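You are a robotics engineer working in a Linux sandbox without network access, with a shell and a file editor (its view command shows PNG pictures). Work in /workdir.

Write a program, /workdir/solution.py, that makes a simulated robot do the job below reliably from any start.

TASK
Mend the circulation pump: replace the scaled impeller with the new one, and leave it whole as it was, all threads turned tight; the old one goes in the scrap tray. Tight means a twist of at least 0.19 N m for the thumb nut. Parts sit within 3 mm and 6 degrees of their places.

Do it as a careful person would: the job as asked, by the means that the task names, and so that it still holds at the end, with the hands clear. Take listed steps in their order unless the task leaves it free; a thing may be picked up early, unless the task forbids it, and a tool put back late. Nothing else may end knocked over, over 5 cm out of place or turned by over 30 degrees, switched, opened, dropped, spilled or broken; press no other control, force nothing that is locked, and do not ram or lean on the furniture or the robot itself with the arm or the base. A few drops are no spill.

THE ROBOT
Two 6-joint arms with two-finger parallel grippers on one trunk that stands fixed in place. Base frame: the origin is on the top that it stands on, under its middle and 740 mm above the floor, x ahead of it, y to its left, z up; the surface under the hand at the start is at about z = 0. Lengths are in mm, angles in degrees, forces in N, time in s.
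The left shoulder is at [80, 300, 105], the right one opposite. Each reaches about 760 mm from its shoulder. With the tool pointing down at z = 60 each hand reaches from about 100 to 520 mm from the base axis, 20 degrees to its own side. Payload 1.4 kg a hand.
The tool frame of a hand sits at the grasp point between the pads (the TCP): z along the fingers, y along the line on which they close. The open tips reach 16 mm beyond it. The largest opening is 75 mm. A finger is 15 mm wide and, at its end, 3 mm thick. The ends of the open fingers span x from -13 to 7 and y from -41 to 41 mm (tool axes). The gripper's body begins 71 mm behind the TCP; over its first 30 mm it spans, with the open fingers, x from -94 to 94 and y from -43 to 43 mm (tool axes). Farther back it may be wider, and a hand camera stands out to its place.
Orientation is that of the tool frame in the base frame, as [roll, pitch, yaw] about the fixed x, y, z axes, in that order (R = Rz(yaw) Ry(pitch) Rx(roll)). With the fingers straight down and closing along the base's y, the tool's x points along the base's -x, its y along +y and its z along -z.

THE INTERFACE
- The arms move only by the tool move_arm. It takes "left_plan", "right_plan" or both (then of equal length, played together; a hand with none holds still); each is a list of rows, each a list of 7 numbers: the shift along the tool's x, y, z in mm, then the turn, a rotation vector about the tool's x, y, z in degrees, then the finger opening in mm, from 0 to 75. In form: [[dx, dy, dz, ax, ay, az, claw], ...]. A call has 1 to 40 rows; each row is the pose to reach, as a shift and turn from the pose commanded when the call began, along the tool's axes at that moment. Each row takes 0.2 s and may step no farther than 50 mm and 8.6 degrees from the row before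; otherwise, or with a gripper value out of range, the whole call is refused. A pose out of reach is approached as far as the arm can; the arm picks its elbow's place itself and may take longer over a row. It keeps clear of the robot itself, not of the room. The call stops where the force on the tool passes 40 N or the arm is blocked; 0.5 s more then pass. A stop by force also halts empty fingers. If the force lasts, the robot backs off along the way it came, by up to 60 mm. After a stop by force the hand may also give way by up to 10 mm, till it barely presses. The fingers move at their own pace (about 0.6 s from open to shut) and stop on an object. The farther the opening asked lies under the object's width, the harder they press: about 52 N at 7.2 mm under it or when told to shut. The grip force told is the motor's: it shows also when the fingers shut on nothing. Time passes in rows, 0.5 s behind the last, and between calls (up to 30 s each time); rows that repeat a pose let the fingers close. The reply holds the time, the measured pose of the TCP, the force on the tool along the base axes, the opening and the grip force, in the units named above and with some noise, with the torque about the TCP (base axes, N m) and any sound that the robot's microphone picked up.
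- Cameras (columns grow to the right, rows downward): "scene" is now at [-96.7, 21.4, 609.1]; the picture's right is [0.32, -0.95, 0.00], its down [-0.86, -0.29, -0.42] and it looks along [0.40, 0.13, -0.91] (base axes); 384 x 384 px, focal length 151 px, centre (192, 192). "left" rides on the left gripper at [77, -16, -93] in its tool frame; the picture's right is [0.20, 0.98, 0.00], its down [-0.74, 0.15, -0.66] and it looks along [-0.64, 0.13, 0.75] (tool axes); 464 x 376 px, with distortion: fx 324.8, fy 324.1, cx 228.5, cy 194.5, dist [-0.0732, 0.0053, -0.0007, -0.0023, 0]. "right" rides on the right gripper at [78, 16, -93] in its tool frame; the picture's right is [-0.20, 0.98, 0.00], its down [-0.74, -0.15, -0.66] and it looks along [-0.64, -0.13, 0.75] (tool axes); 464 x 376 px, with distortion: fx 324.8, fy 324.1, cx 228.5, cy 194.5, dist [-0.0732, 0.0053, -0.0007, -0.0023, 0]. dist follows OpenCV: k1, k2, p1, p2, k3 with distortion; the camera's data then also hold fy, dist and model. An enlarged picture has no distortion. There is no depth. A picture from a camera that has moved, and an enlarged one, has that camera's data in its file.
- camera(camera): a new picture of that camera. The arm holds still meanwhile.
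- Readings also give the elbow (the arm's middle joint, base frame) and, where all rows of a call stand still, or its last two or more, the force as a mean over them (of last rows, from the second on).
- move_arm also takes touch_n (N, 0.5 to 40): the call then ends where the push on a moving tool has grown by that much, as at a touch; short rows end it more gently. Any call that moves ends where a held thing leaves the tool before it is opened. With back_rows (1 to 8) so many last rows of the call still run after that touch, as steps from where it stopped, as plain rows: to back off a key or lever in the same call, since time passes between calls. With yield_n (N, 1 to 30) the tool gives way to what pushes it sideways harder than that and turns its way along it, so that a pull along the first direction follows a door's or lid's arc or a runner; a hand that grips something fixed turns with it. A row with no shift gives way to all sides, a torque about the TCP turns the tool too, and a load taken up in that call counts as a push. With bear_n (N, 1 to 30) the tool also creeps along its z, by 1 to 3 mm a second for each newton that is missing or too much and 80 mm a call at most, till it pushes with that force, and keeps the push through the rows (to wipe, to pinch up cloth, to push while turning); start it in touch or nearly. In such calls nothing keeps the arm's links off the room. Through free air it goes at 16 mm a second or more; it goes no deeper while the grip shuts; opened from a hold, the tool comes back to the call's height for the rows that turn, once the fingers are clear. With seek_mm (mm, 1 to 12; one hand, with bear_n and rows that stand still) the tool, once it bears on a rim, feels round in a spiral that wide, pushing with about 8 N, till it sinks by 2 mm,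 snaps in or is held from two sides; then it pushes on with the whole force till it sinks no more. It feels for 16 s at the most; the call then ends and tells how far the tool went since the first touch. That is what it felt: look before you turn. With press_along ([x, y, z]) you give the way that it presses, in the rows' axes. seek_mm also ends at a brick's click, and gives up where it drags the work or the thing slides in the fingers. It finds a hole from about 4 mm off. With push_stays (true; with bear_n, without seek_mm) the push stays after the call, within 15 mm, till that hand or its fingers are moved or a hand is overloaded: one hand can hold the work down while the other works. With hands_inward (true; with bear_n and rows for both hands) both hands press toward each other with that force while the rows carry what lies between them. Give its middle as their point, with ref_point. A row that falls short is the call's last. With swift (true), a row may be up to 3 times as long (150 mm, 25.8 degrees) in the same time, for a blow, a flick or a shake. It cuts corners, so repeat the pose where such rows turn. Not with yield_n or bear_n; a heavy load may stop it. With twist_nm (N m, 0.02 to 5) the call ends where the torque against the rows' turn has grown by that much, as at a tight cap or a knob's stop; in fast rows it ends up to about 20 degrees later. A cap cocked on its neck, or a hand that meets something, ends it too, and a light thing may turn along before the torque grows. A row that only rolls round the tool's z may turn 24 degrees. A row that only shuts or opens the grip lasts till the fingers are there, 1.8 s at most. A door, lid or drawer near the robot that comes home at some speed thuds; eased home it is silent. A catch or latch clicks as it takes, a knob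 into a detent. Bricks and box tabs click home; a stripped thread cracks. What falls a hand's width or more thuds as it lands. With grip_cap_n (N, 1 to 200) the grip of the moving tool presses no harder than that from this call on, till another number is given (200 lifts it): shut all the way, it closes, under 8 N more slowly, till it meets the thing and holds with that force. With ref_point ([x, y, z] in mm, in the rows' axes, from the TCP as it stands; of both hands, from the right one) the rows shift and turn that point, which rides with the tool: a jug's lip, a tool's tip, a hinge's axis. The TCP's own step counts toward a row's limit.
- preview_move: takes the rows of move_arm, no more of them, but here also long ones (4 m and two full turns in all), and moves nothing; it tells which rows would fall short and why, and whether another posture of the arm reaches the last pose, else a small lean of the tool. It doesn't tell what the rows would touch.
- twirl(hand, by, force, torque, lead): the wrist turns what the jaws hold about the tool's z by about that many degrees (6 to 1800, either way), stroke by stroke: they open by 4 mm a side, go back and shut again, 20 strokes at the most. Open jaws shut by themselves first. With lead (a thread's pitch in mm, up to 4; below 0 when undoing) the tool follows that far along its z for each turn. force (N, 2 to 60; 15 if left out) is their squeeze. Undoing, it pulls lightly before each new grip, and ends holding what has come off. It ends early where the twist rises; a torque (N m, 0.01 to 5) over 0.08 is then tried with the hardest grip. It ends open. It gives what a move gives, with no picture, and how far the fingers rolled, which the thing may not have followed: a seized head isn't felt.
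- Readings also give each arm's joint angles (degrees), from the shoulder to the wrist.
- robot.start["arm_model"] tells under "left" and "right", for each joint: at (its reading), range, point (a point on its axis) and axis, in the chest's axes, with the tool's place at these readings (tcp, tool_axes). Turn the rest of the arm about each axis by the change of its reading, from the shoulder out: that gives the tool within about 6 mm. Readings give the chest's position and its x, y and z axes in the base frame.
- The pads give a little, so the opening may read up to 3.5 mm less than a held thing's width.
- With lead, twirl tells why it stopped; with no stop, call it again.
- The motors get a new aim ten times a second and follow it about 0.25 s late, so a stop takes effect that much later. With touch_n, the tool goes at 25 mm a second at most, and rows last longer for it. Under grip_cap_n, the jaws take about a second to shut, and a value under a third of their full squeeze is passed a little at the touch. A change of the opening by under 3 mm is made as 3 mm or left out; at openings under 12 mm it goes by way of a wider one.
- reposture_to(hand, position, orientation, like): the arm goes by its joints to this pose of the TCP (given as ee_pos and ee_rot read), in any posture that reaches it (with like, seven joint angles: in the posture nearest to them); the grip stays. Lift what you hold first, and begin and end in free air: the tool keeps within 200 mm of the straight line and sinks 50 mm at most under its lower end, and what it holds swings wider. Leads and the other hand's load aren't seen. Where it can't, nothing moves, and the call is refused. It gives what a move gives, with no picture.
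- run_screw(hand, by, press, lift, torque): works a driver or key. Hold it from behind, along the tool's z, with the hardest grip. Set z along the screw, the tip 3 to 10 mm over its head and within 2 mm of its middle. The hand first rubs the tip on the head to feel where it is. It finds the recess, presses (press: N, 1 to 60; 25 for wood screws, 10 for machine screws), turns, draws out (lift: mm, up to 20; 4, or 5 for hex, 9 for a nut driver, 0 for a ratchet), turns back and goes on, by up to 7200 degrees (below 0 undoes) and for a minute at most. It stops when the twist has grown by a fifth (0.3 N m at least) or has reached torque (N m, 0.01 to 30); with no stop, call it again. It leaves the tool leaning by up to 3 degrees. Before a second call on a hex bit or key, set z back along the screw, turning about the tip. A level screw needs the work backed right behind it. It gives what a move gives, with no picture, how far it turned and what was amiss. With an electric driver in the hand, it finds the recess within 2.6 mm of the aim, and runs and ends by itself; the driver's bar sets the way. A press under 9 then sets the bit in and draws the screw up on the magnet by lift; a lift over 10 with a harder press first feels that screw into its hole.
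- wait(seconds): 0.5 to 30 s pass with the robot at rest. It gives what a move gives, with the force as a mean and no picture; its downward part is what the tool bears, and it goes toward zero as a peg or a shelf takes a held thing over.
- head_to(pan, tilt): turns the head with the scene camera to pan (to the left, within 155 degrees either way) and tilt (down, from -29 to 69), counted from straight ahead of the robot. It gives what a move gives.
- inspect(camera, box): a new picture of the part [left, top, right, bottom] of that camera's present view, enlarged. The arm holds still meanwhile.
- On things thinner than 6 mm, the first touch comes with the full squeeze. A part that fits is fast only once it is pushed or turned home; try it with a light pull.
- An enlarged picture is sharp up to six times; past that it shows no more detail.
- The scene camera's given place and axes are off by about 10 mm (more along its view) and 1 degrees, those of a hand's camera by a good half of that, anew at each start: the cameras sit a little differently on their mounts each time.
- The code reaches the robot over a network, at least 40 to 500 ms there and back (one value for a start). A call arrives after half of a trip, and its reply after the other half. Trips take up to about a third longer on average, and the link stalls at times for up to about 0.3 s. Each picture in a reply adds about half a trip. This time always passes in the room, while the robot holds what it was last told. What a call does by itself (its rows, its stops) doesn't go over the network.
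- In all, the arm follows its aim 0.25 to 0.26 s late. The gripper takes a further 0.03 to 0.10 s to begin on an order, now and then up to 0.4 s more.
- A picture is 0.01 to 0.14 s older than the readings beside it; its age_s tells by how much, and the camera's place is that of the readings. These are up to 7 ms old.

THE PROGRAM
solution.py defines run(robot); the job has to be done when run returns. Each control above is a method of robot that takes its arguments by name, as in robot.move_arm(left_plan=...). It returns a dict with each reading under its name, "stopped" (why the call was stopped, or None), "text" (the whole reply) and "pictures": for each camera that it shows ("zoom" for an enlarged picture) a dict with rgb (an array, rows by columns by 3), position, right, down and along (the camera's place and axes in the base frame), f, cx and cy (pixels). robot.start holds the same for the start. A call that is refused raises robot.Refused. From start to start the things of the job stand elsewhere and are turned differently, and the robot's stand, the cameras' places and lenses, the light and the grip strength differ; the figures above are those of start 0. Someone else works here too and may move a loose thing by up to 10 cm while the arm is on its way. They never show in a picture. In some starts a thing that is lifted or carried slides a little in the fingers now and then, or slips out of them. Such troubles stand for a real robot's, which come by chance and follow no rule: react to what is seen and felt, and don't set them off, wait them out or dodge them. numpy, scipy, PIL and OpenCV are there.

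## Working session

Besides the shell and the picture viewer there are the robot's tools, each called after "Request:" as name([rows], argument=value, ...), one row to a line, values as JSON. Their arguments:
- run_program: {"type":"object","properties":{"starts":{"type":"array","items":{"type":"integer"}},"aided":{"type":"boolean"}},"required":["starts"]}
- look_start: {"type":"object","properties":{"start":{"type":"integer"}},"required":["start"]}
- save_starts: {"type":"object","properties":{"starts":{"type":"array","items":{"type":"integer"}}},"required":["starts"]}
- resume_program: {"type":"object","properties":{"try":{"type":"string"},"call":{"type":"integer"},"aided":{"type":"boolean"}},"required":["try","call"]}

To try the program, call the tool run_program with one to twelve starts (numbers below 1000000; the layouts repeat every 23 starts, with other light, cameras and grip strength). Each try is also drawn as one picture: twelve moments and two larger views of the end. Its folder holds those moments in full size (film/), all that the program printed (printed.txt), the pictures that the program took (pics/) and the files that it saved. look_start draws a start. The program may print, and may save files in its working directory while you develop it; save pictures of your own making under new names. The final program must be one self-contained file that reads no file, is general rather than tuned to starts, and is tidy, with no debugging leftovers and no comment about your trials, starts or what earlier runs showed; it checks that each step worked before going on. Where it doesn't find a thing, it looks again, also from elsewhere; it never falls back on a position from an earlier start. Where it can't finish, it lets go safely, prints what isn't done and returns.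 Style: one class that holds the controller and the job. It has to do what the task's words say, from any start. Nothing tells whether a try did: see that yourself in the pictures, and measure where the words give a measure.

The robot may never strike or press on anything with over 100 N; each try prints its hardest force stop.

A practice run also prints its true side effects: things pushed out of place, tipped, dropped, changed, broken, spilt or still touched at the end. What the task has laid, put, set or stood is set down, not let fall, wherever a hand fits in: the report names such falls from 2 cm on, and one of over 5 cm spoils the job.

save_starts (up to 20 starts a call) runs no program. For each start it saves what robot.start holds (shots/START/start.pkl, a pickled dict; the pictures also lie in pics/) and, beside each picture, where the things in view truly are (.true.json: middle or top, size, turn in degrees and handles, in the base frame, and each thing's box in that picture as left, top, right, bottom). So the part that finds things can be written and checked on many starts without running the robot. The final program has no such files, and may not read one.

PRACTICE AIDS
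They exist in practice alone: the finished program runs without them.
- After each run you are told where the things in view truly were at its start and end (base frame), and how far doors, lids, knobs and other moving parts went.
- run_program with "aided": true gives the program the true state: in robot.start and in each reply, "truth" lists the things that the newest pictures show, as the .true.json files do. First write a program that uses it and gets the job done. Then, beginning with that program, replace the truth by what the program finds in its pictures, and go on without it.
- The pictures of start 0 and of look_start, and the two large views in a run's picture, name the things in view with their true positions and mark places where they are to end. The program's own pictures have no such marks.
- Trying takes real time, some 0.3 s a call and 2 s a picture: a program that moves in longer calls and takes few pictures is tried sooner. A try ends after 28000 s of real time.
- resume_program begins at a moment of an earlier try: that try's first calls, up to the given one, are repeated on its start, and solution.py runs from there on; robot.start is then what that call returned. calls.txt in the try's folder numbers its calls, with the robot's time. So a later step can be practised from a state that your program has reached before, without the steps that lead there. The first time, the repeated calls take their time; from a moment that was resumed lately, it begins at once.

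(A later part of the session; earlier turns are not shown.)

```bash
cd /workdir; ls; ls dev; wc -l dev/p?.py solution.py
```

```text
__pycache__
dev
pics
runs
shots
solution.py
start0
CT9.npy
V.npy
a.txt
all.py
an.py
au1.py
au2.py
au3.py
b.txt
ba1.py
ba2.py
base0.py
build.py
ck.py
col.pkl
core.py
dbg.py
e1.py
e10.py
e11.py
e12.py
e13.py
e14.py
e15.py
e16.py
e17.py
e2.py
e3.py
e4.py
e5.py
e6.py
e7.py
e8.py
e9.py
ed.py
err1.py
ev.py
f.sh
final.py
fing.py
fz.py
hs.py
id_a.pkl
id_b.pkl
ins.py
kfit.py
kin.py
lay.py
lay2.py
lg.py
m.png
m2.png
mont.py
mont2.py
mv.py
nuts.py
ov.py
p1.py
p2.py
p3.py
p4.py
p5.py
p6.py
p7.py
pics.py
seq.py
show.sh
solution_run025.py
solution_run027.py
sv.py
t1.py
t10.py
t11.py
t12.py
t13.py
t14.py
t15.py
t16.py
t17.py
t18.py
t19.py
t2.py
t20.py
t21.py
t22.py
t23.py
t24.py
t25.py
t26.py
t27.py
t28.py
t29.py
t3.py
t30.py
t31.py
t4.py
t5.py
t6.py
t7.py
t8.py
t9.py
tl.py
tq.sh
tr.sh
tr1.py
tr2.py
tr3.py
v1
v2
v3
v4
v5
v6
v7
v8
vis.py
x0.py
y0.py
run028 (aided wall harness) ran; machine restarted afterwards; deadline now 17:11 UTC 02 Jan
run028 result: end grip recovers lying nut at leaflet/tray/plate 8/9 (9th slipped again & rolled to arm base); Stopped lines/force stops were harness faults. e17 = harness for upright/tossed nuts at walls (doubt pass)
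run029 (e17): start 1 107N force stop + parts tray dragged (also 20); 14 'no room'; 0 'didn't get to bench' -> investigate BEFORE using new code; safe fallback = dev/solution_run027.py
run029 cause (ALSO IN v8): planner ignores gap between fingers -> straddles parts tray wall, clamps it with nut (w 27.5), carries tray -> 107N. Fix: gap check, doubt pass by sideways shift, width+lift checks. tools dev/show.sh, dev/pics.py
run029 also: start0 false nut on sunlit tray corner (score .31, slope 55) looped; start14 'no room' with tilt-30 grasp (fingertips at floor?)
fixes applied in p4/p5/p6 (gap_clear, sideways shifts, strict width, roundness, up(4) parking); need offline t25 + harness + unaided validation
   393 dev/p1.py
   265 dev/p2.py
    52 dev/p3.py
   389 dev/p4.py
   178 dev/p5.py
   258 dev/p6.py
   150 dev/p7.py
  1631 solution.py
  3316 total
```

```bash
cd /workdir/dev; cat p5.py p6.py
```

```text
    # ---- planning

    def hand_clear(self, T, opening, but=None, margin=3.0):
        """Whether the hand at a pose is free of everything but that part."""
        back = np.interp(HAND_LEVELS, [-50, -40, -21, 15], [-94, -60, -37, -7])
        thick = np.interp(HAND_LEVELS, [-71, -50, -26, 16], [28, 22, 13, 3])
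        fingers = apply(T, [(x, side * (opening / 2 + y), z) for z, far, t in zip(HAND_LEVELS, back, thick)
                            for x in np.r_[far:6:8, 6] for y in np.linspace(0, t, 4) for side in (-1, 1)])
        body = apply(T, HAND_BODY)
        return ((fingers[:, 2] > self.relief(fingers, 1 + margin, but)).all() and
                (body[:, 2] > self.relief(body, 5 + 3 * margin, but) + 2 * margin).all())

    def hand_fits(self, T, part, margin=3.0):
        return self.reachable(T, margin) and self.hand_clear(T, part.gape, part, margin)

    def gap_clear(self, T, part, underside, margin):
        """Whether the fingers would close on a loose part without catching a tray's wall as well."""
        gap = apply(T, [(0, y, 16) for y in np.linspace(-part.gape / 2, part.gape / 2, 11)])
        return self.relief(gap, 3 + margin, part).max() < max(gap[:, 2].min() - 6, underside + 7)

    def grip_pose(self, part, pose, spin, tilt):
        """The tool's pose for gripping a part at a pose, square to its axis."""
        centre = pose @ up(part.grip)
        return centre @ inv(upright(centre, centre[2, 3])) @ self.hand_pose(centre[:3, 3], spin, tilt)

    def blindness(self, part, spin):
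        """A cost for having the pump's body behind the camera's view while the hand is at a stud."""
        p = self.in_pump(part)[:3, 3]
        return 2 * max(0, (p - self.pump[:3, 3]) @ rot([0, 0, self.azimuth(p) + spin])[:, 0])

    def seat_yaw(self, part, grasp, margin):
        """The yaw at which a part that is held so can go into the pump, or None."""
        p = self.in_pump(part)[:3, 3]
        lean = slope_of(self.raised(self.hand_pose(p), self.headroom() + part.grip) @ DOWN)
        if askew(grasp) or slope_of(inv(grasp) @ DOWN) > lean + 17 - margin:
            return None
        straight = self.azimuth(p) - yaw_of(self.in_pump(part) @ inv(grasp))
        spins = sorted(SPINS[:11], key=lambda spin: abs(spin) + self.blindness(part, spin))
        for yaw in [0] if part.keeps_yaw else straight + np.array(spins):
            low, high = (self.in_pump(part, rise) @ turn(z=yaw) @ inv(grasp)
                         for rise in (0, self.headroom() - part.seat))
            if self.reachable(high, margin) and self.hand_fits(low, part, margin):
                return yaw
        return None

    def grips(self, part, pose):
        """Poses of the tool for gripping a part, the handiest first. A fallen one is gripped ready to be turned up."""
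        if slope_of(pose) < 45:
            across = yaw_of(pose) + 90 - self.azimuth(pose[:3, 3])
            skews = np.abs(wrap(SPINS - across, 180) if part is self.cover else SPINS)
            options = sorted((skew + 4 * abs(tilt) + 0.1 * abs(spin), spin, tilt)
                             for spin, skew in zip(SPINS, skews) for tilt in TILTS)
            return [self.grip_pose(part, pose, spin, tilt) for _, spin, tilt in options]
        p = apply(pose, (0, 0, part.grip))
        p[2] = max(p[2] + 2, span(part.shape, pose)[0] + 10)
        heading = heading_of(pose) - self.azimuth(p)
        ways = [(heading, LEANS[0]), (heading + 180, LEANS[1])][:1 if part.shape is IMPELLER else 2]
        if slope_of(pose) > 150:
            ways = [(spin, LEANS[1]) for spin in SPINS]
        return [self.hand_pose(p, spin, share * tilt) for share in (1, 0.8, 0.6, 0.3, 0) for spin, tilt in ways]

    def makeshift_grips(self, part, pose):
        """Poses of the tool for getting a tipped nut away from a wall: by its ends, or else any way round."""
        if part.shape is not NUT or slope_of(pose) < 10:
            return []
        p = apply(pose, (0, 0, part.height / 2))
        p[2] = max(p[2] + 2, span(part.shape, pose)[0] + 10)
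        spins = sorted(SPINS, key=lambda spin: abs(wrap(self.azimuth(p) + spin - heading_of(pose), 90)))
        return [self.hand_pose(p, spin, tilt) for spin in spins for tilt in sorted(TILTS, key=abs)]

    def by_pump(self, p):
        return norm(p[:2] - self.pump[:2, 3]) < 105

    def way_out(self, part):
        """The shift that takes a loose part out from under the pump's overhangs."""
        pose = self.where(part)
        away = (pose - self.pump)[:3, 3] * [1, 1, 0]
        rim = apply(pose, self.outline(part.shape, np.array([1.0, 0, 1e3]), 6)[0])
        for distance in range(0, 60, 5) if part.place != "pump" and self.by_pump(pose[:3, 3]) else ():
            shift = away / max(1, norm(away)) * distance
            if self.relief(rim + shift, 3, part).max() < rim[:, 2].max() + 15:
                return frame(shift + (0, 0, min(distance, 4)))
        return np.eye(4)

    def plan_hold(self, part, goal):
        """The tool's pose in the frame of a part for taking it to a goal, or at least for lifting it.

        Where nothing is sure to fit, it takes the grip that would fit if a wall stood a little farther to the side.
        """
        pose = self.where(part)
        floating = span(part.shape, pose)[0] - self.floor_at(pose[:3, 3])
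        pose = up(-floating if floating < 8 else 0) @ pose
        lift = up(self.headroom() - pose[2, 3] if part.place == "pump" else 30) @ self.way_out(part)
        grips = []
        for kind in (self.grips, self.makeshift_grips):
            usable = [T for T in kind(part, pose)
                      if self.reachable(lift @ T) and all(norm(vec_of(inv(U) @ T)) > 25 for U in self.blocked)]
            grips += sorted(usable, key=lambda T: part.place != "pump" and self.hides(part, up(20) @ T))
        shifts = (0,) if part.place == "pump" else (0, 4, -4, 8, -8, 12, -12, 16, -16)
        for margin, seating, shift in ((4, 4, 0), (4, 2, 0), (4, 0, 0), (1, 2, 0), *product([1], [0], shifts)):
            for T in grips if goal == "pump" or not seating else ():
                U = frame(rot([0, 0, yaw_of(T)]) @ (shift, 0, 2 * bool(shift))) @ T
                if ((part.place == "pump" or self.gap_clear(U, part, span(part.shape, pose)[0], margin)) and
                        self.hand_fits(U, part, margin) and
                        (not seating or self.seat_yaw(part, inv(T) @ pose, seating) is not None) and
                        self.spares_body(T)):
                    return inv(pose) @ T
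        raise RuntimeError(f"the {part.name} is out of the hand's reach")

    def put(self, part, grasp, p, spin, lean):
        """The pose of a held part that touches the floor at p, with the hand at that spin and the part at that lean.

        One that is held askew is put down as it hangs from an upright hand.
        """
        pose = frame(p) @ turn(z=self.azimuth(p) + spin) @ turn(y=-lean) @ turn(z=-yaw_of(inv(grasp)))
        if askew(grasp):
            pose = self.hand_pose(p, spin) @ grasp
        return up(self.floor_at(p) - span(part.shape, pose)[0]) @ pose

    def plan_parking(self, part, grasp, avoid):
        """A pose on a free place of the bench or the parts tray, off the points to avoid, as upright as can be."""
        corners = apply(self.parts_tray, [(x, y, 0) for x in (-125, 125) for y in (-155, 155)])
        corners = sorted(corners, key=lambda p: -norm(p - self.scrap_tray[:3, 3]))[:2] + [min(corners, key=self.radius)]
        known = [self.base + (0, 90), (0, 0), *(p[:2] for p in corners),
                 *(pose[:2, 3] for pose in (self.pump, self.scrap_tray, self.parts_tray))]
        if self.leaflet is not None:
            known += [apply(self.leaflet, (x, -130, 0))[:2] for x in (-200, 200)]
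        bench = cv2.convexHull(np.array(known, np.float32))
        rim = self.outline(part.shape, np.array([1.0, 0, 1e3]), 12)[0]
        footprint = np.vstack([rim, rim * 0.5]) * [1, 1, 0]
        places = [self.polar(r, a) for r in range(210, 450, 15) for a in range(-90, 110, 4)]
        places = [p for p in places if norm(p - self.scrap_tray[:3, 3]) > 100 and not self.by_pump(p)]
        places.sort(key=lambda p: norm(p - self.pump[:3, 3]) + 0.8 * abs(self.radius(p) - 300))
        tilt = np.degrees(np.arctan2(-grasp[0, 2], -grasp[2, 2]))
        lean = np.clip(tilt, *LEANS) - tilt
        for margin, room in ((32, 110), (25, 85), (20, 50), (10, 0)):
            free = (self.relief(np.array(places), margin + 12) == 0) & (self.relief(np.array(places), room) < 55)
            for p in np.array(places)[free]:
                if any(norm(p[:2] - q[:2]) < part.width / 2 + 35 for q in avoid):
                    continue
                for spin in (0, 30, -30, 60, -60, 90, -90):
                    pose = self.put(part, grasp, p, spin, lean)
                    under, T = apply(pose, footprint), pose @ inv(grasp)
                    if (all(cv2.pointPolygonTest(bench, tuple(map(float, q[:2])), False) > 0 for q in under) and
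                            min(norm(under, axis=1).min() + 20, norm(under[:, :2] - self.base, axis=1).min()) > 150 and
                            not self.relief(under, margin).any() and self.hand_fits(up(4) @ T, part, 4) and
                            self.reachable(up(32) @ T) and self.spares_body(T)):
                        return pose
        raise RuntimeError(f"there is no room to put the {part.name} down")

    def plan_scrapping(self, part):
        """A pose in the scrap tray for the held part, as central and as upright as the reach allows."""
        spots = [apply(self.scrap_tray, (x, y, 0)) for x in (-26, 0, 26) for y in (-26, 0, 26)]
        for lean, p in product(range(0, 130, 4), (spots[4], min(spots, key=self.radius))):
            pose = self.put(part, self.grasp, p, 0, lean)
            T = pose @ inv(self.grasp)
            if self.hand_fits(T, part) and self.reachable(up(32) @ T) and self.spares_body(T):
                return pose
        raise RuntimeError("the scrap tray is out of the hand's reach")

    def plan_strokes(self, nut):
        """The tilt and the range of spin for turning a nut."""
        best = (0, 0, 0, 0)
        for tilt in (0, 6, 12, 18, 24, -8, -16):
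            first = None
            for spin in range(-115, 116, 5):
                low, high = (self.grip_pose(nut, self.in_pump(nut, rise), spin, tilt) for rise in (0, THREAD + 2))
                if self.reachable(high, 2) and self.hand_fits(low, nut, 2):
                    first = spin if first is None else first
                    best = max(best, (spin - first - 2 * abs(tilt), tilt, first, spin))
                else:
                    first = None
            if best[0] > 190:
                break
        if best[3] - best[2] < 50:
            raise RuntimeError("a thumb nut is out of the hand's reach")
        return best[1:]

    # ---- handling

    def holding(self):
        width = self.held.width
        return min(self.opening + 3.4, (self.opening + width) / 2) < self.state["left_gripper_width"] < width + 4

    def carry(self, T):
        """Goes to a pose over the top of the pump."""
        return self.travel(T, self.headroom() + (self.held.grip if self.held else 8))

    def slide_to(self, T, force, way=-1, home=False):
        """Moves the held part straight down or up to a pose, harder while it sticks. With home, it ends against a stop.

        Returns the way that is left.
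        """
        left, push = way * (T[2, 3] - self.tool()[2, 3]), 0
        for _ in range(40):
            before = left
            ahead = max(left - (9 if way > 0 else 5), -3 if home else -1.5)
            stopped = self.follow([self.loaded(up(-way * ahead) @ T, -way * push)])
            left = way * (T[2, 3] - self.tool()[2, 3])
            if stopped or left < (-6 if home else 1) or not self.holding():
                break
            if before - left > 10:
                push = 0
            elif before - left < 1:
                force = min(force, push + 12) if left < 2 else force
                if push >= force:
                    break
                push += 4
        if push:
            self.follow([up(-way * left) @ T])
        return left

    def sight(self, part):
        """Looks at a part that isn't in the hand. One that the pump hides is reckoned from the pump."""
        picture = self.snap()
        if part.place == "pump":
            return self.see_pump(picture) or self.rescan_pump(picture)
        if self.by_pump(part.pose[:3, 3]) and self.hides(part, self.tool()):
            beside = inv(self.pump) @ part.pose
            self.see_pump(picture)
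            part.pose = self.pump @ beside
            return True
        return self.see_part(part, picture) or self.spot(part, picture, 130)

    def reach_for(self, part, hold):
        """Brings the open fingers round a part. Gives up where it isn't as planned."""
        self.opening = part.gape
        planned = self.where(part)
        top = span(part.shape, planned)[1]
        if self.carry(self.raised(planned @ hold, top + 22)):
            self.blocked.append(planned @ hold)
            return False
        for rise, within in ((top + 10 - apply(planned @ hold, PAD)[2], 15), (0, 6)):
            if not self.sight(part):
                self.blocked.append(planned @ hold)
                self.withdraw()
                self.search(part)
                return False
            change, planned = vec_of(inv(planned) @ self.where(part)), self.where(part)
            if norm(change[:3]) > within or norm(change[3:]) > 8:
                return False
            if rise:
                self.settle(up(rise) @ planned @ hold, 2.5, 20)
            if self.settle(planned @ hold) or norm(vec_of(inv(self.tool()) @ planned @ hold)[:3]) > 4:
                self.blocked.append(planned @ hold)
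                return False
        return True

    def withdraw(self, rise=30):
        T = self.tool()
        T = self.raised(T, apply(T, PAD)[2] + rise)
        self.go(T, 12)
        self.trim(T, 2)

    def let_go(self, place):
        part, pose, self.held = self.held, self.where(self.held), None
        part.place, part.pose, part.rise = place, pose, (inv(self.pump) @ pose)[2, 3] - part.seat
        self.follow([part.gape])
        self.withdraw(part.height - part.grip + 22)

    def take(self, part, goal):
        """Grips a part and lifts it clear, provided that the opening shows that part alone between the fingers.

        One that can only be gripped askew is put down again in a free place.
        """
        hold = self.plan_hold(part, goal)
        if not self.reach_for(part, hold):
            return
        self.follow([ASKEW_SQUEEZE if askew(inv(hold)) else part.squeeze])
        pose, place, out = self.where(part), part.place, self.way_out(part)
        grasp = inv(self.tool()) @ pose
        self.grasp = self.first_grasp = frame((0, -apply(grasp, (0, 0, part.grip))[1], 0)) @ grasp
        self.held, part.place = part, "hand"
        widths = np.array([part.width, part.height] if askew(inv(hold)) else [part.width])
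        if np.abs(self.state["left_gripper_width"] - widths).min() > 1.8:
            self.blocked += [pose @ hold] * (place != "pump")
            self.let_go(place)
            return self.gauge(part) if place == "pump" else self.search(part)
        if place == "pump":
            self.slide_to(up(part.entry + 4 - pose[2, 3]) @ pose @ hold, part.force, 1)
            if self.holding() and self.where(part)[2, 3] < part.entry - 1.5:
                self.let_go(place)
                return self.gauge(part)
        elif out[2, 3]:
            self.go(out @ pose @ hold, 8)
        self.go(up(self.headroom() - pose[2, 3] if place == "pump" else 30) @ out @ pose @ hold, 12)
        if place != "pump" and self.holding() and self.where(part)[2, 3] < pose[2, 3] + 12:
            self.blocked.append(pose @ hold)
            self.go(pose @ hold, 12)
            self.let_go(place)
            return self.search(part)
        self.watch()
        if askew(inv(hold)):
            self.empty_hand()

    def watch(self, pump=False):
        """Looks at the held part, and at the pump if asked. Tells whether all is in order."""
        picture = self.snap()
        if not self.holding():
            self.lose()
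            return False
        seen = self.see_held(picture)
        return seen and (not pump or self.see_pump(picture) or self.rescan_pump(picture))

    def lose(self):
        """Finds the part that has left the fingers. Near its guide it may have dropped onto that."""
        part = self.held
        part.steady = 0.05
        distance = norm((inv(self.in_pump(part)) @ self.where(part))[:2, 3])
        if distance > 110:
            self.let_go("bench")
            part.pose = upright(part.pose, 0)
            return self.search(part)
        self.let_go("pump")
        if distance > 20:
            part.rise = 0.0
            self.glance(self.in_pump(part)[:3, 3], 10)
        self.gauge(part)

    def set_down(self, part, plan, place):
        """Sets the held part down at the pose that plan() gives."""
        pose = plan()
        stopped, before = self.carry(up(30) @ pose @ inv(self.grasp)), self.grasp
        self.watch()
        if self.held is None:
            return
        if stopped:
            self.booked.append(pose[:3, 3])
            return
        if norm(vec_of(inv(before) @ self.grasp)[3:]) > 4:
            pose = plan()
        T = pose @ inv(self.grasp)
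        self.settle(up(7) @ T, 1.5)
        if self.slide_to(T, 4, home=True) > 9:
            self.booked.append(pose[:3, 3])
            return self.withdraw()
        self.let_go(place)
        leaning = slope_of(part.pose) > 8
        part.pose = upright(part.pose, span(part.shape, part.pose)[0])
        if leaning and place == "bench":
            self.search(part)
        else:
            self.see_part(part, self.snap(), 20)

    def park(self, part):
        self.set_down(part, lambda: self.plan_parking(part, self.grasp, self.booked), "bench")

    def scrap(self, part):
        self.glance(self.scrap_tray[:3, 3], 30)
        if not self.holding():
            return self.lose()
        self.see_scrap_tray()
        self.set_down(part, lambda: self.plan_scrapping(part), "scrap")

    def gauge(self, part, expected=None):
        """Finds how high a part sits on its guide, or else where it has gone. Tells whether it sits as expected."""
        picture = self.snap()
        self.see_pump(picture, but=part)
        others = self.loose() + [(self.assembly(part), self.pump)]
        fits = [self.fit(picture, part.shape, self.in_pump(part, rise), part.height, (0.7, 0.7, 3, 0.7, 0.7, 1), others)
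                for rise in np.arange(0, part.entry - part.seat + 3, 3)]
        T, share = max(fits, key=lambda fit: fit[1])
        if share < 0.45:
            part.pose, part.place, part.steady = self.where(part), "bench", 0.05
            if not self.see_part(part, picture, 30):
                self.search(part)
            return False
        part.rise = max(0.0, (inv(self.pump) @ T)[2, 3] - part.seat)
        if expected is not None and abs(part.rise - expected) < part.blur:
            part.rise = expected
        return part.rise == expected

    def feel_guide(self, part, aim):
        """Rests the held part beside its hole on the guide's tip. That height gives its distance from the camera."""
        entry = part.entry - part.seat
        self.settle(aim(entry + 6, 0, 5), 1.2)
        error = self.slide_to(aim(entry, 0, 5), 4, home=True)
        pose = self.where(part)
        ray = apply(pose, (0, 0, part.height)) - self.eye(self.tool())
        self.grasp = inv(self.tool()) @ frame(ray / ray[2] * -np.clip(error, -4, 4)) @ pose

    def insert(self, part):
        """Lowers the held part onto its guide and pushes it home."""
        yaw = self.seat_yaw(part, self.grasp, 1)
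        if yaw is None:
            return self.park(part)
        entry, clear = part.entry - part.seat, self.headroom() - part.seat
        guides = [(-STUD, 0, 0), (STUD, 0, 0)] if part is self.cover else [(0, 0, 0)]
        small = part.width < 30

        def aim(rise, along=0, across=0):
            T = self.in_pump(part, rise) @ turn(z=yaw) @ inv(self.grasp)
            return frame(rot([0, 0, yaw_of(T)]) @ (along, across, 0)) @ T

        stopped = self.carry(aim(clear))
        for look in range(7):
            if not self.watch(pump=True) or stopped:
                return
            miss = apply(inv(self.in_pump(part) @ turn(z=yaw)) @ self.where(part), guides) - guides
            if look > 1 and (small or norm(miss[:, :2], axis=1).max() < 0.3 + 0.12 * look):
                break
            if not self.hand_fits(aim(part.thread), part, 1):
                return self.withdraw()
            self.settle(aim(entry + (5 if look else 18 if part is self.ring else 10)), 0.4)
        if small:
            self.feel_guide(part, aim)
        free = min(entry - part.thread, 7)
        for shift in SEEK:
            if small or any(shift):
                self.go(up(4) @ self.tool())
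                self.settle(aim(entry + 3, *shift), 0.4)
            left = self.slide_to(aim(entry - free, *shift), 4)
            if small and free / 2 < left < free - 1 and self.holding():
                left = self.slide_to(aim(entry - free, *shift), part.force / 2)
            if left < free / 2 + 0.5 or not self.holding():
                break
        else:
            return self.go(aim(clear), 12)
        if self.holding() and self.slide_to(aim(part.thread, *shift), part.force, home=True) > 4 and self.holding():
            self.slide_to(aim(entry + 4, *shift), part.force, 1)
            return
        self.let_go("pump")
        self.gauge(part, part.thread)

    def bring(self, part, goal):
        """Takes a part to the "bench", the "scrap" tray or the "pump", whatever happens on the way."""
        self.blocked = []
        for _ in range(20):
            if part.place == goal and (part.rise <= part.thread if goal == "pump" else part.pose[2, 3] < 45):
                return
            if self.held is part:
                dict(pump=self.insert, scrap=self.scrap, bench=self.park)[goal](part)
            else:
                self.take(part, goal)
        raise RuntimeError(f"the {part.name} didn't get to the {goal}")
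```

```bash
cd /workdir/dev; cat p7.py e17.py; cat build.py final.py
```

```text
    # ---- threads

    def sweep(self, nut, tilt, start, end, rise=0.0):
        """Poses that turn the hand about a nut's axis, rising with its thread."""
        count = max(1, int(np.ceil(abs(end - start) / 23)))
        return [self.grip_pose(nut, self.in_pump(nut, np.clip(nut.rise + rise * k, 0, THREAD)),
                               start + (end - start) * k, tilt)
                for k in np.arange(1, count + 1) / count]

    def straddle(self, nut):
        """Brings the open fingers round a nut on its stud. Returns the tilt and the spins for its strokes."""
        for _ in range(4):
            tilt, low, high = self.plan_strokes(nut)
            middle = min(range(low + 50, high + 1, 5), key=lambda spin: abs(spin) + self.blindness(nut, spin))
            if self.reach_for(nut, inv(self.where(nut)) @ self.grip_pose(nut, self.where(nut), middle, tilt)):
                return tilt, low, middle, high
        raise RuntimeError("the fingers didn't get round a thumb nut")

    def stroke(self, nut, tilt, start, middle, end, squeeze, **options):
        """One turn of the wrist with the nut in the fingers, from and back to the middle spin. Returns its angle."""
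        self.follow([*self.sweep(nut, tilt, middle, start), squeeze], swift=True)
        self.follow(self.sweep(nut, tilt, start, end, PITCH * (end - start) / 360), swift=True, **options)
        end = wrap(yaw_of(self.tool()) - self.azimuth(self.where(nut)[:3, 3]))
        angle = max(0, abs(end - start) - 8)
        nut.rise = np.clip(nut.rise + np.sign(end - start) * PITCH * angle / 360, 0, THREAD)
        self.follow([nut.gape, *self.sweep(nut, tilt, end, middle)], swift=True)
        self.see_pump(self.snap(), (2, 2, 1, 0.2, 0.2, 0.5), 8)
        return angle

    def unscrew(self, nut, squeeze):
        """Turns a nut off its thread, so that it rests on the stud's tip."""
        tilt, low, middle, high = self.straddle(nut)
        for _ in range(int(np.ceil((THREAD - min(nut.rise, 4) + 0.5) / PITCH * 360 / (high - low - 8)))):
            self.stroke(nut, tilt, low, middle, high, squeeze)
        self.withdraw()
        self.gauge(nut, THREAD)

    def tighten(self, nut, tilt, middle, squeeze):
        """Turns a nut on in small steps. It is tight if the twist is there early and the fingers then slip on it."""
        self.follow([squeeze])
        twists = []
        for spin in range(middle, middle - 48, -6):
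            self.follow(self.sweep(nut, tilt, spin, spin - 6), hold=2)
            twists.append(self.state["left_moment"][2])
        self.follow([nut.gape, *self.sweep(nut, tilt, middle - 48, middle)], swift=True)
        return max(twists[:5]) >= TIGHT

    def screw(self, nut, grip):
        """Runs a nut down with a grip that slips before the thread can suffer. Tells whether it came tight."""
        tilt, low, middle, high = self.straddle(nut)
        self.follow([nut.squeeze])
        felt = max(1, self.state["left_gripper_force"])
        squeeze = nut.width - np.clip((nut.width - nut.squeeze) * grip / felt, 2.5, 8)
        self.follow([nut.gape])
        tight = False
        for _ in range(int((nut.rise + 1) / PITCH * 360 / (high - low - 8)) + 3):
            resisted = self.stroke(nut, tilt, high, middle, low, squeeze, twist_nm=0.22) < high - low - 20
            tight = (resisted or nut.rise == 0) and self.tighten(nut, tilt, middle, squeeze)
            if tight:
                break
        self.withdraw()
        return tight

    # ---- the job

    def book_cover(self):
        """Keeps the nuts off the place that the cover will need."""
        pose = self.plan_parking(self.cover, inv(self.plan_hold(self.cover, "bench")), [])
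        self.booked = list(apply(pose, self.outline(COVER, np.array([1.0, 0, 1e3]), 12)[0]))

    def remove(self, nut):
        self.book_cover()
        for attempt in range(4):
            self.unscrew(nut, nut.squeeze - 1.5 * attempt)
            for _ in range(2):
                if nut.place == "pump" and nut.rise >= THREAD:
                    self.take(nut, "bench")
            if nut.place != "pump":
                self.bring(nut, "bench")
                self.booked = []
                return
        raise RuntimeError("a thumb nut doesn't come off")

    def fasten(self, nut):
        """Screws a nut on. It is down on the cover if it comes tight after its thread's full count of turns."""
        for attempt in range(4):
            self.bring(nut, "pump")
            tight = self.screw(nut, NUT_GRIP + 4 * attempt)
            counted, down = nut.rise, self.gauge(nut, 0.0)
            if tight and down and counted < 1.5 + attempt:
                return
            if nut.place == "pump" and (tight or not down):
                nut.rise = min(nut.rise, counted)
                self.remove(nut)
        raise RuntimeError("a thumb nut doesn't come tight")

    def gather(self):
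        """Fetches nuts that have fallen close by the pump, while it is open and low."""
        for nut in self.nuts:
            if self.by_pump(nut.pose[:3, 3]):
                self.search(nut)
                nut.place = "astray"
                self.bring(nut, "bench")

    def check_scrap(self):
        """Makes sure that the old impeller lies in the scrap tray."""
        for _ in range(3):
            self.bring(self.old, "scrap")
            picture = self.see_scrap_tray()
            if not (self.see_part(self.old, picture) or self.spot(self.old, picture, 130)):
                self.search(self.old)
            if np.abs((inv(self.scrap_tray) @ self.old.pose)[:2, 3]).max() < 52:
                return
            self.old.place = "bench"
        raise RuntimeError("the old impeller doesn't stay in the scrap tray")

    def steps(self):
        yield "finding the things", self.survey
        for nut in self.nuts:
            yield "taking off a thumb nut", partial(self.remove, nut)
        for part in (self.cover, self.ring):
            yield f"taking off the {part.name}", partial(self.bring, part, "bench")
        yield "scrapping the old impeller", self.check_scrap
        yield "gathering the thumb nuts", self.gather
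        for part in (self.new, self.ring, self.cover):
            yield f"fitting the {part.name}", partial(self.bring, part, "pump")
        for nut in self.nuts:
            yield "tightening a thumb nut", partial(self.fasten, nut)
        yield "checking the scrap tray", self.check_scrap

    def empty_hand(self):
        for _ in range(3):
            if self.held is not None:
                self.park(self.held)

    def stand_clear(self):
        self.withdraw()
        self.travel(self.hovering(240, 60, 160), 160)

    def work(self):
        """Runs the job's steps until one fails, then puts down what is held and takes the hand out of the way."""
        steps = list(self.steps())
        for series in (steps, [("putting down what is held", self.empty_hand)], [("standing clear", self.stand_clear)]):
            for k, (_, step) in enumerate(series):
                try:
                    step()
                except (RuntimeError, ValueError, self.robot.Refused) as trouble:
                    print(f"Stopped: {trouble}. Not done: {', '.join(name for name, _ in series[k:])}.")
                    break

# recovery practice: lay a nut against walls, then let the normal recovery run
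class Wall(Dbg):
    placing = False
    def empty_hand(self):
        if not self.placing: super().empty_hand()
    def true_pose(self, n):
        t = self.truth[n]; return frame([*t["centre"][:2], 0]) @ turn(z=t["yaw"])
    def target(self, kind, rng, nut, tilt, lying):
        if kind == "leaf": W = [(self.true_pose("leaflet"), 190, -94, 8.5 if lying else 10)]
        else:
            P, hx, hy, d = dict(scrap=(self.true_pose("scrap tray"), 70, 70, 13), tray=(self.true_pose("parts tray"), 125, 155, 13))[kind]
            W = [(P @ turn(z=90 * k), (hx, hy)[k % 2] - 10, -(hy, hx)[k % 2], d) for k in range(4)]
        z = 14.6 if lying else 9.5
        for _ in range(300):
            P, a, y, d = W[rng.integers(len(W))]; x = rng.uniform(-a, a)
            c, far = apply(P, (x, y - d + 3, z)), apply(P, (x, y - d - 16, z))
            if not 190 < self.radius(c) < 545 or norm(c[:2] - self.pump[:2, 3]) > 330 or c[0] < 100 or norm(c[:2]) < 150: continue
            spin = wrap(yaw_of(P) + 90 - self.azimuth(c), 180)
            T, U = self.hand_pose(c, spin, tilt), self.hand_pose(far, spin, tilt)
            if self.hand_fits(up(14) @ T, nut, 1) and self.hand_fits(U, nut, 3) and self.reachable(up(40) @ U) and self.spares_body(U): return T, U
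        return None
    def grab(self, nut, tilts):
        global TILTS
        keep, TILTS, self.blocked = TILTS, tilts, []
        try: self.take(nut, "bench")
        finally: TILTS = keep
        return self.held is nut
    def lay(self, nut, kind, how, rng):
        if how == "side":
            for _ in range(3):
                if slope_of(nut.pose) < 8 and self.grab(nut, (42,)):
                    if abs(slope_of(inv(self.grasp) @ DOWN) - 42) > 4: self.empty_hand(); continue
                    p = self.plan_parking(nut, self.grasp, [])[:3, 3] * [1, 1, 0]
                    pose = self.put(nut, self.grasp, p, 0, -73); T = pose @ inv(self.grasp)
                    if self.hand_fits(T, nut, 2) and self.reachable(up(32) @ T): self.set_down(nut, lambda: pose, "bench")
                    self.empty_hand()
            if not 80 < slope_of(nut.pose) < 100: say("NOT LYING"); return False
            self.placing = True; self.grips = lambda *a: []
            self.makeshift_grips = lambda part, pose: [T for T in Job.makeshift_grips(self, part, pose) if abs((inv(pose) @ T)[2, 1]) > 0.95]
            try: self.take(nut, "bench")
            finally: self.placing = False; del self.grips, self.makeshift_grips
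            if self.held is None: return False
            tilt = 0
        else:
            if slope_of(nut.pose) > 8 or not self.grab(nut, (36,) if kind == "leaf" else (18,)): return False
            tilt = 36 if kind == "leaf" else 18
        found = self.target(kind, rng, nut, tilt, how == "side")
        if found is None:
            say("NO TARGET", kind); self.empty_hand(); return False
        T, U = found
        if self.carry(up(40) @ U):
            self.watch(); self.empty_hand(); return False
        if how == "toss": self.settle(up(45) @ T, 2)
        else: self.settle(up(1) @ U, 1); self.settle(T, 1, 3)
        self.let_go("bench"); nut.steady = 0.05
        nut.pose = upright(nut.pose, 0); say("LAID", kind, how, self.ncalls, self.err(nut))
        self.search(nut)
        say("LANDED", kind, self.err(nut), "r", round(self.radius(nut.pose[:3, 3])), "slope", round(slope_of(nut.pose)))
        return True
    def plan_hold(self, part, goal):
        h = super().plan_hold(part, goal)
        if part.place != "pump":
            T = self.where(part) @ h
            say("   HOLD", "skew %.2f" % abs(h[2, 1]), "spin %.0f tilt %.0f" % (wrap(yaw_of(T) - self.azimuth(T[:3, 3])), slope_of(T @ DOWN)), "fits", self.hand_fits(T, part, 1))
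        return h
    def steps(self):
        rng = np.random.default_rng(int(abs(self.robot.start["left_ee_pos"][0]) * 100) + 1)
        nut = self.nuts[rng.integers(2)]
        def rounds():
            for k, (kind, how) in enumerate([("leaf", "upright"), ("scrap", "side"), ("tray", "upright"), ("leaf", "toss")]):
                self.checkpoint("d%d" % k)
                laid = self.lay(nut, kind, how, rng)
                self.checkpoint("r%d" % k); n = self.ncalls
                for i in range(6):
                    if (i or not laid) and slope_of(nut.pose) < 8 and not self.by_pump(nut.pose[:3, 3]): break
                    nut.place = "astray"; self.bring(nut, "bench")
                if laid: say("RECOVERED", kind, self.ncalls - n, "calls", self.err(nut), "slope", round(slope_of(nut.pose)))
        yield "survey", self.survey
        yield "nut", partial(self.remove, nut)
        yield "walls", rounds
def run(robot):
    j=Wall(robot)
    try: j.work()
    except Exception:
        import traceback; say(traceback.format_exc()); print('CRASH',traceback.format_exc()[-300:])
    finally: j.save()
import sys,glob,pickle,base64,zlib
src=''.join(open(f'/workdir/dev/{n}.py').read()+'\n' for n in sys.argv[1].split('+'))
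blob=None
if len(sys.argv)>2:
    d=glob.glob(f'/workdir/runs/{sys.argv[2]}*')[0];m=pickle.load(open(d+'/marks.pkl','rb'))[sys.argv[3]]
    print(d.split('/')[-1],'call',pickle.loads(m)['ncalls']);blob=base64.b64encode(zlib.compress(m)).decode()
open('/workdir/solution.py','w').write(src+f'\nBLOB={blob!r}\n')
import ast,re
src=''.join(open(f'/workdir/dev/p{k}.py').read().rstrip('\n')+'\n\n' for k in range(1,8))+'\ndef run(robot):\n    Job(robot).work()\n'
open('/workdir/solution.py','w').write(src)
t=ast.parse(src)
names=[n.name for n in ast.walk(t) if isinstance(n,ast.FunctionDef)]+[e.id for n in t.body if isinstance(n,ast.Assign) for x in n.targets for e in ast.walk(x) if isinstance(e,ast.Name)]+[a.asname or a.name for n in t.body if isinstance(n,(ast.Import,ast.ImportFrom)) for a in n.names]
print('unused:',[n for n in names if len(re.findall(r'\b%s\b'%n,src))<2 and n not in('run','__init__')])
print('dups:',{n for n in names if names.count(n)>1})
L=src.split('\n'); print(len(L),'lines; longest',max(map(len,L)),'over 130:',sum(len(l)>130 for l in L))
```

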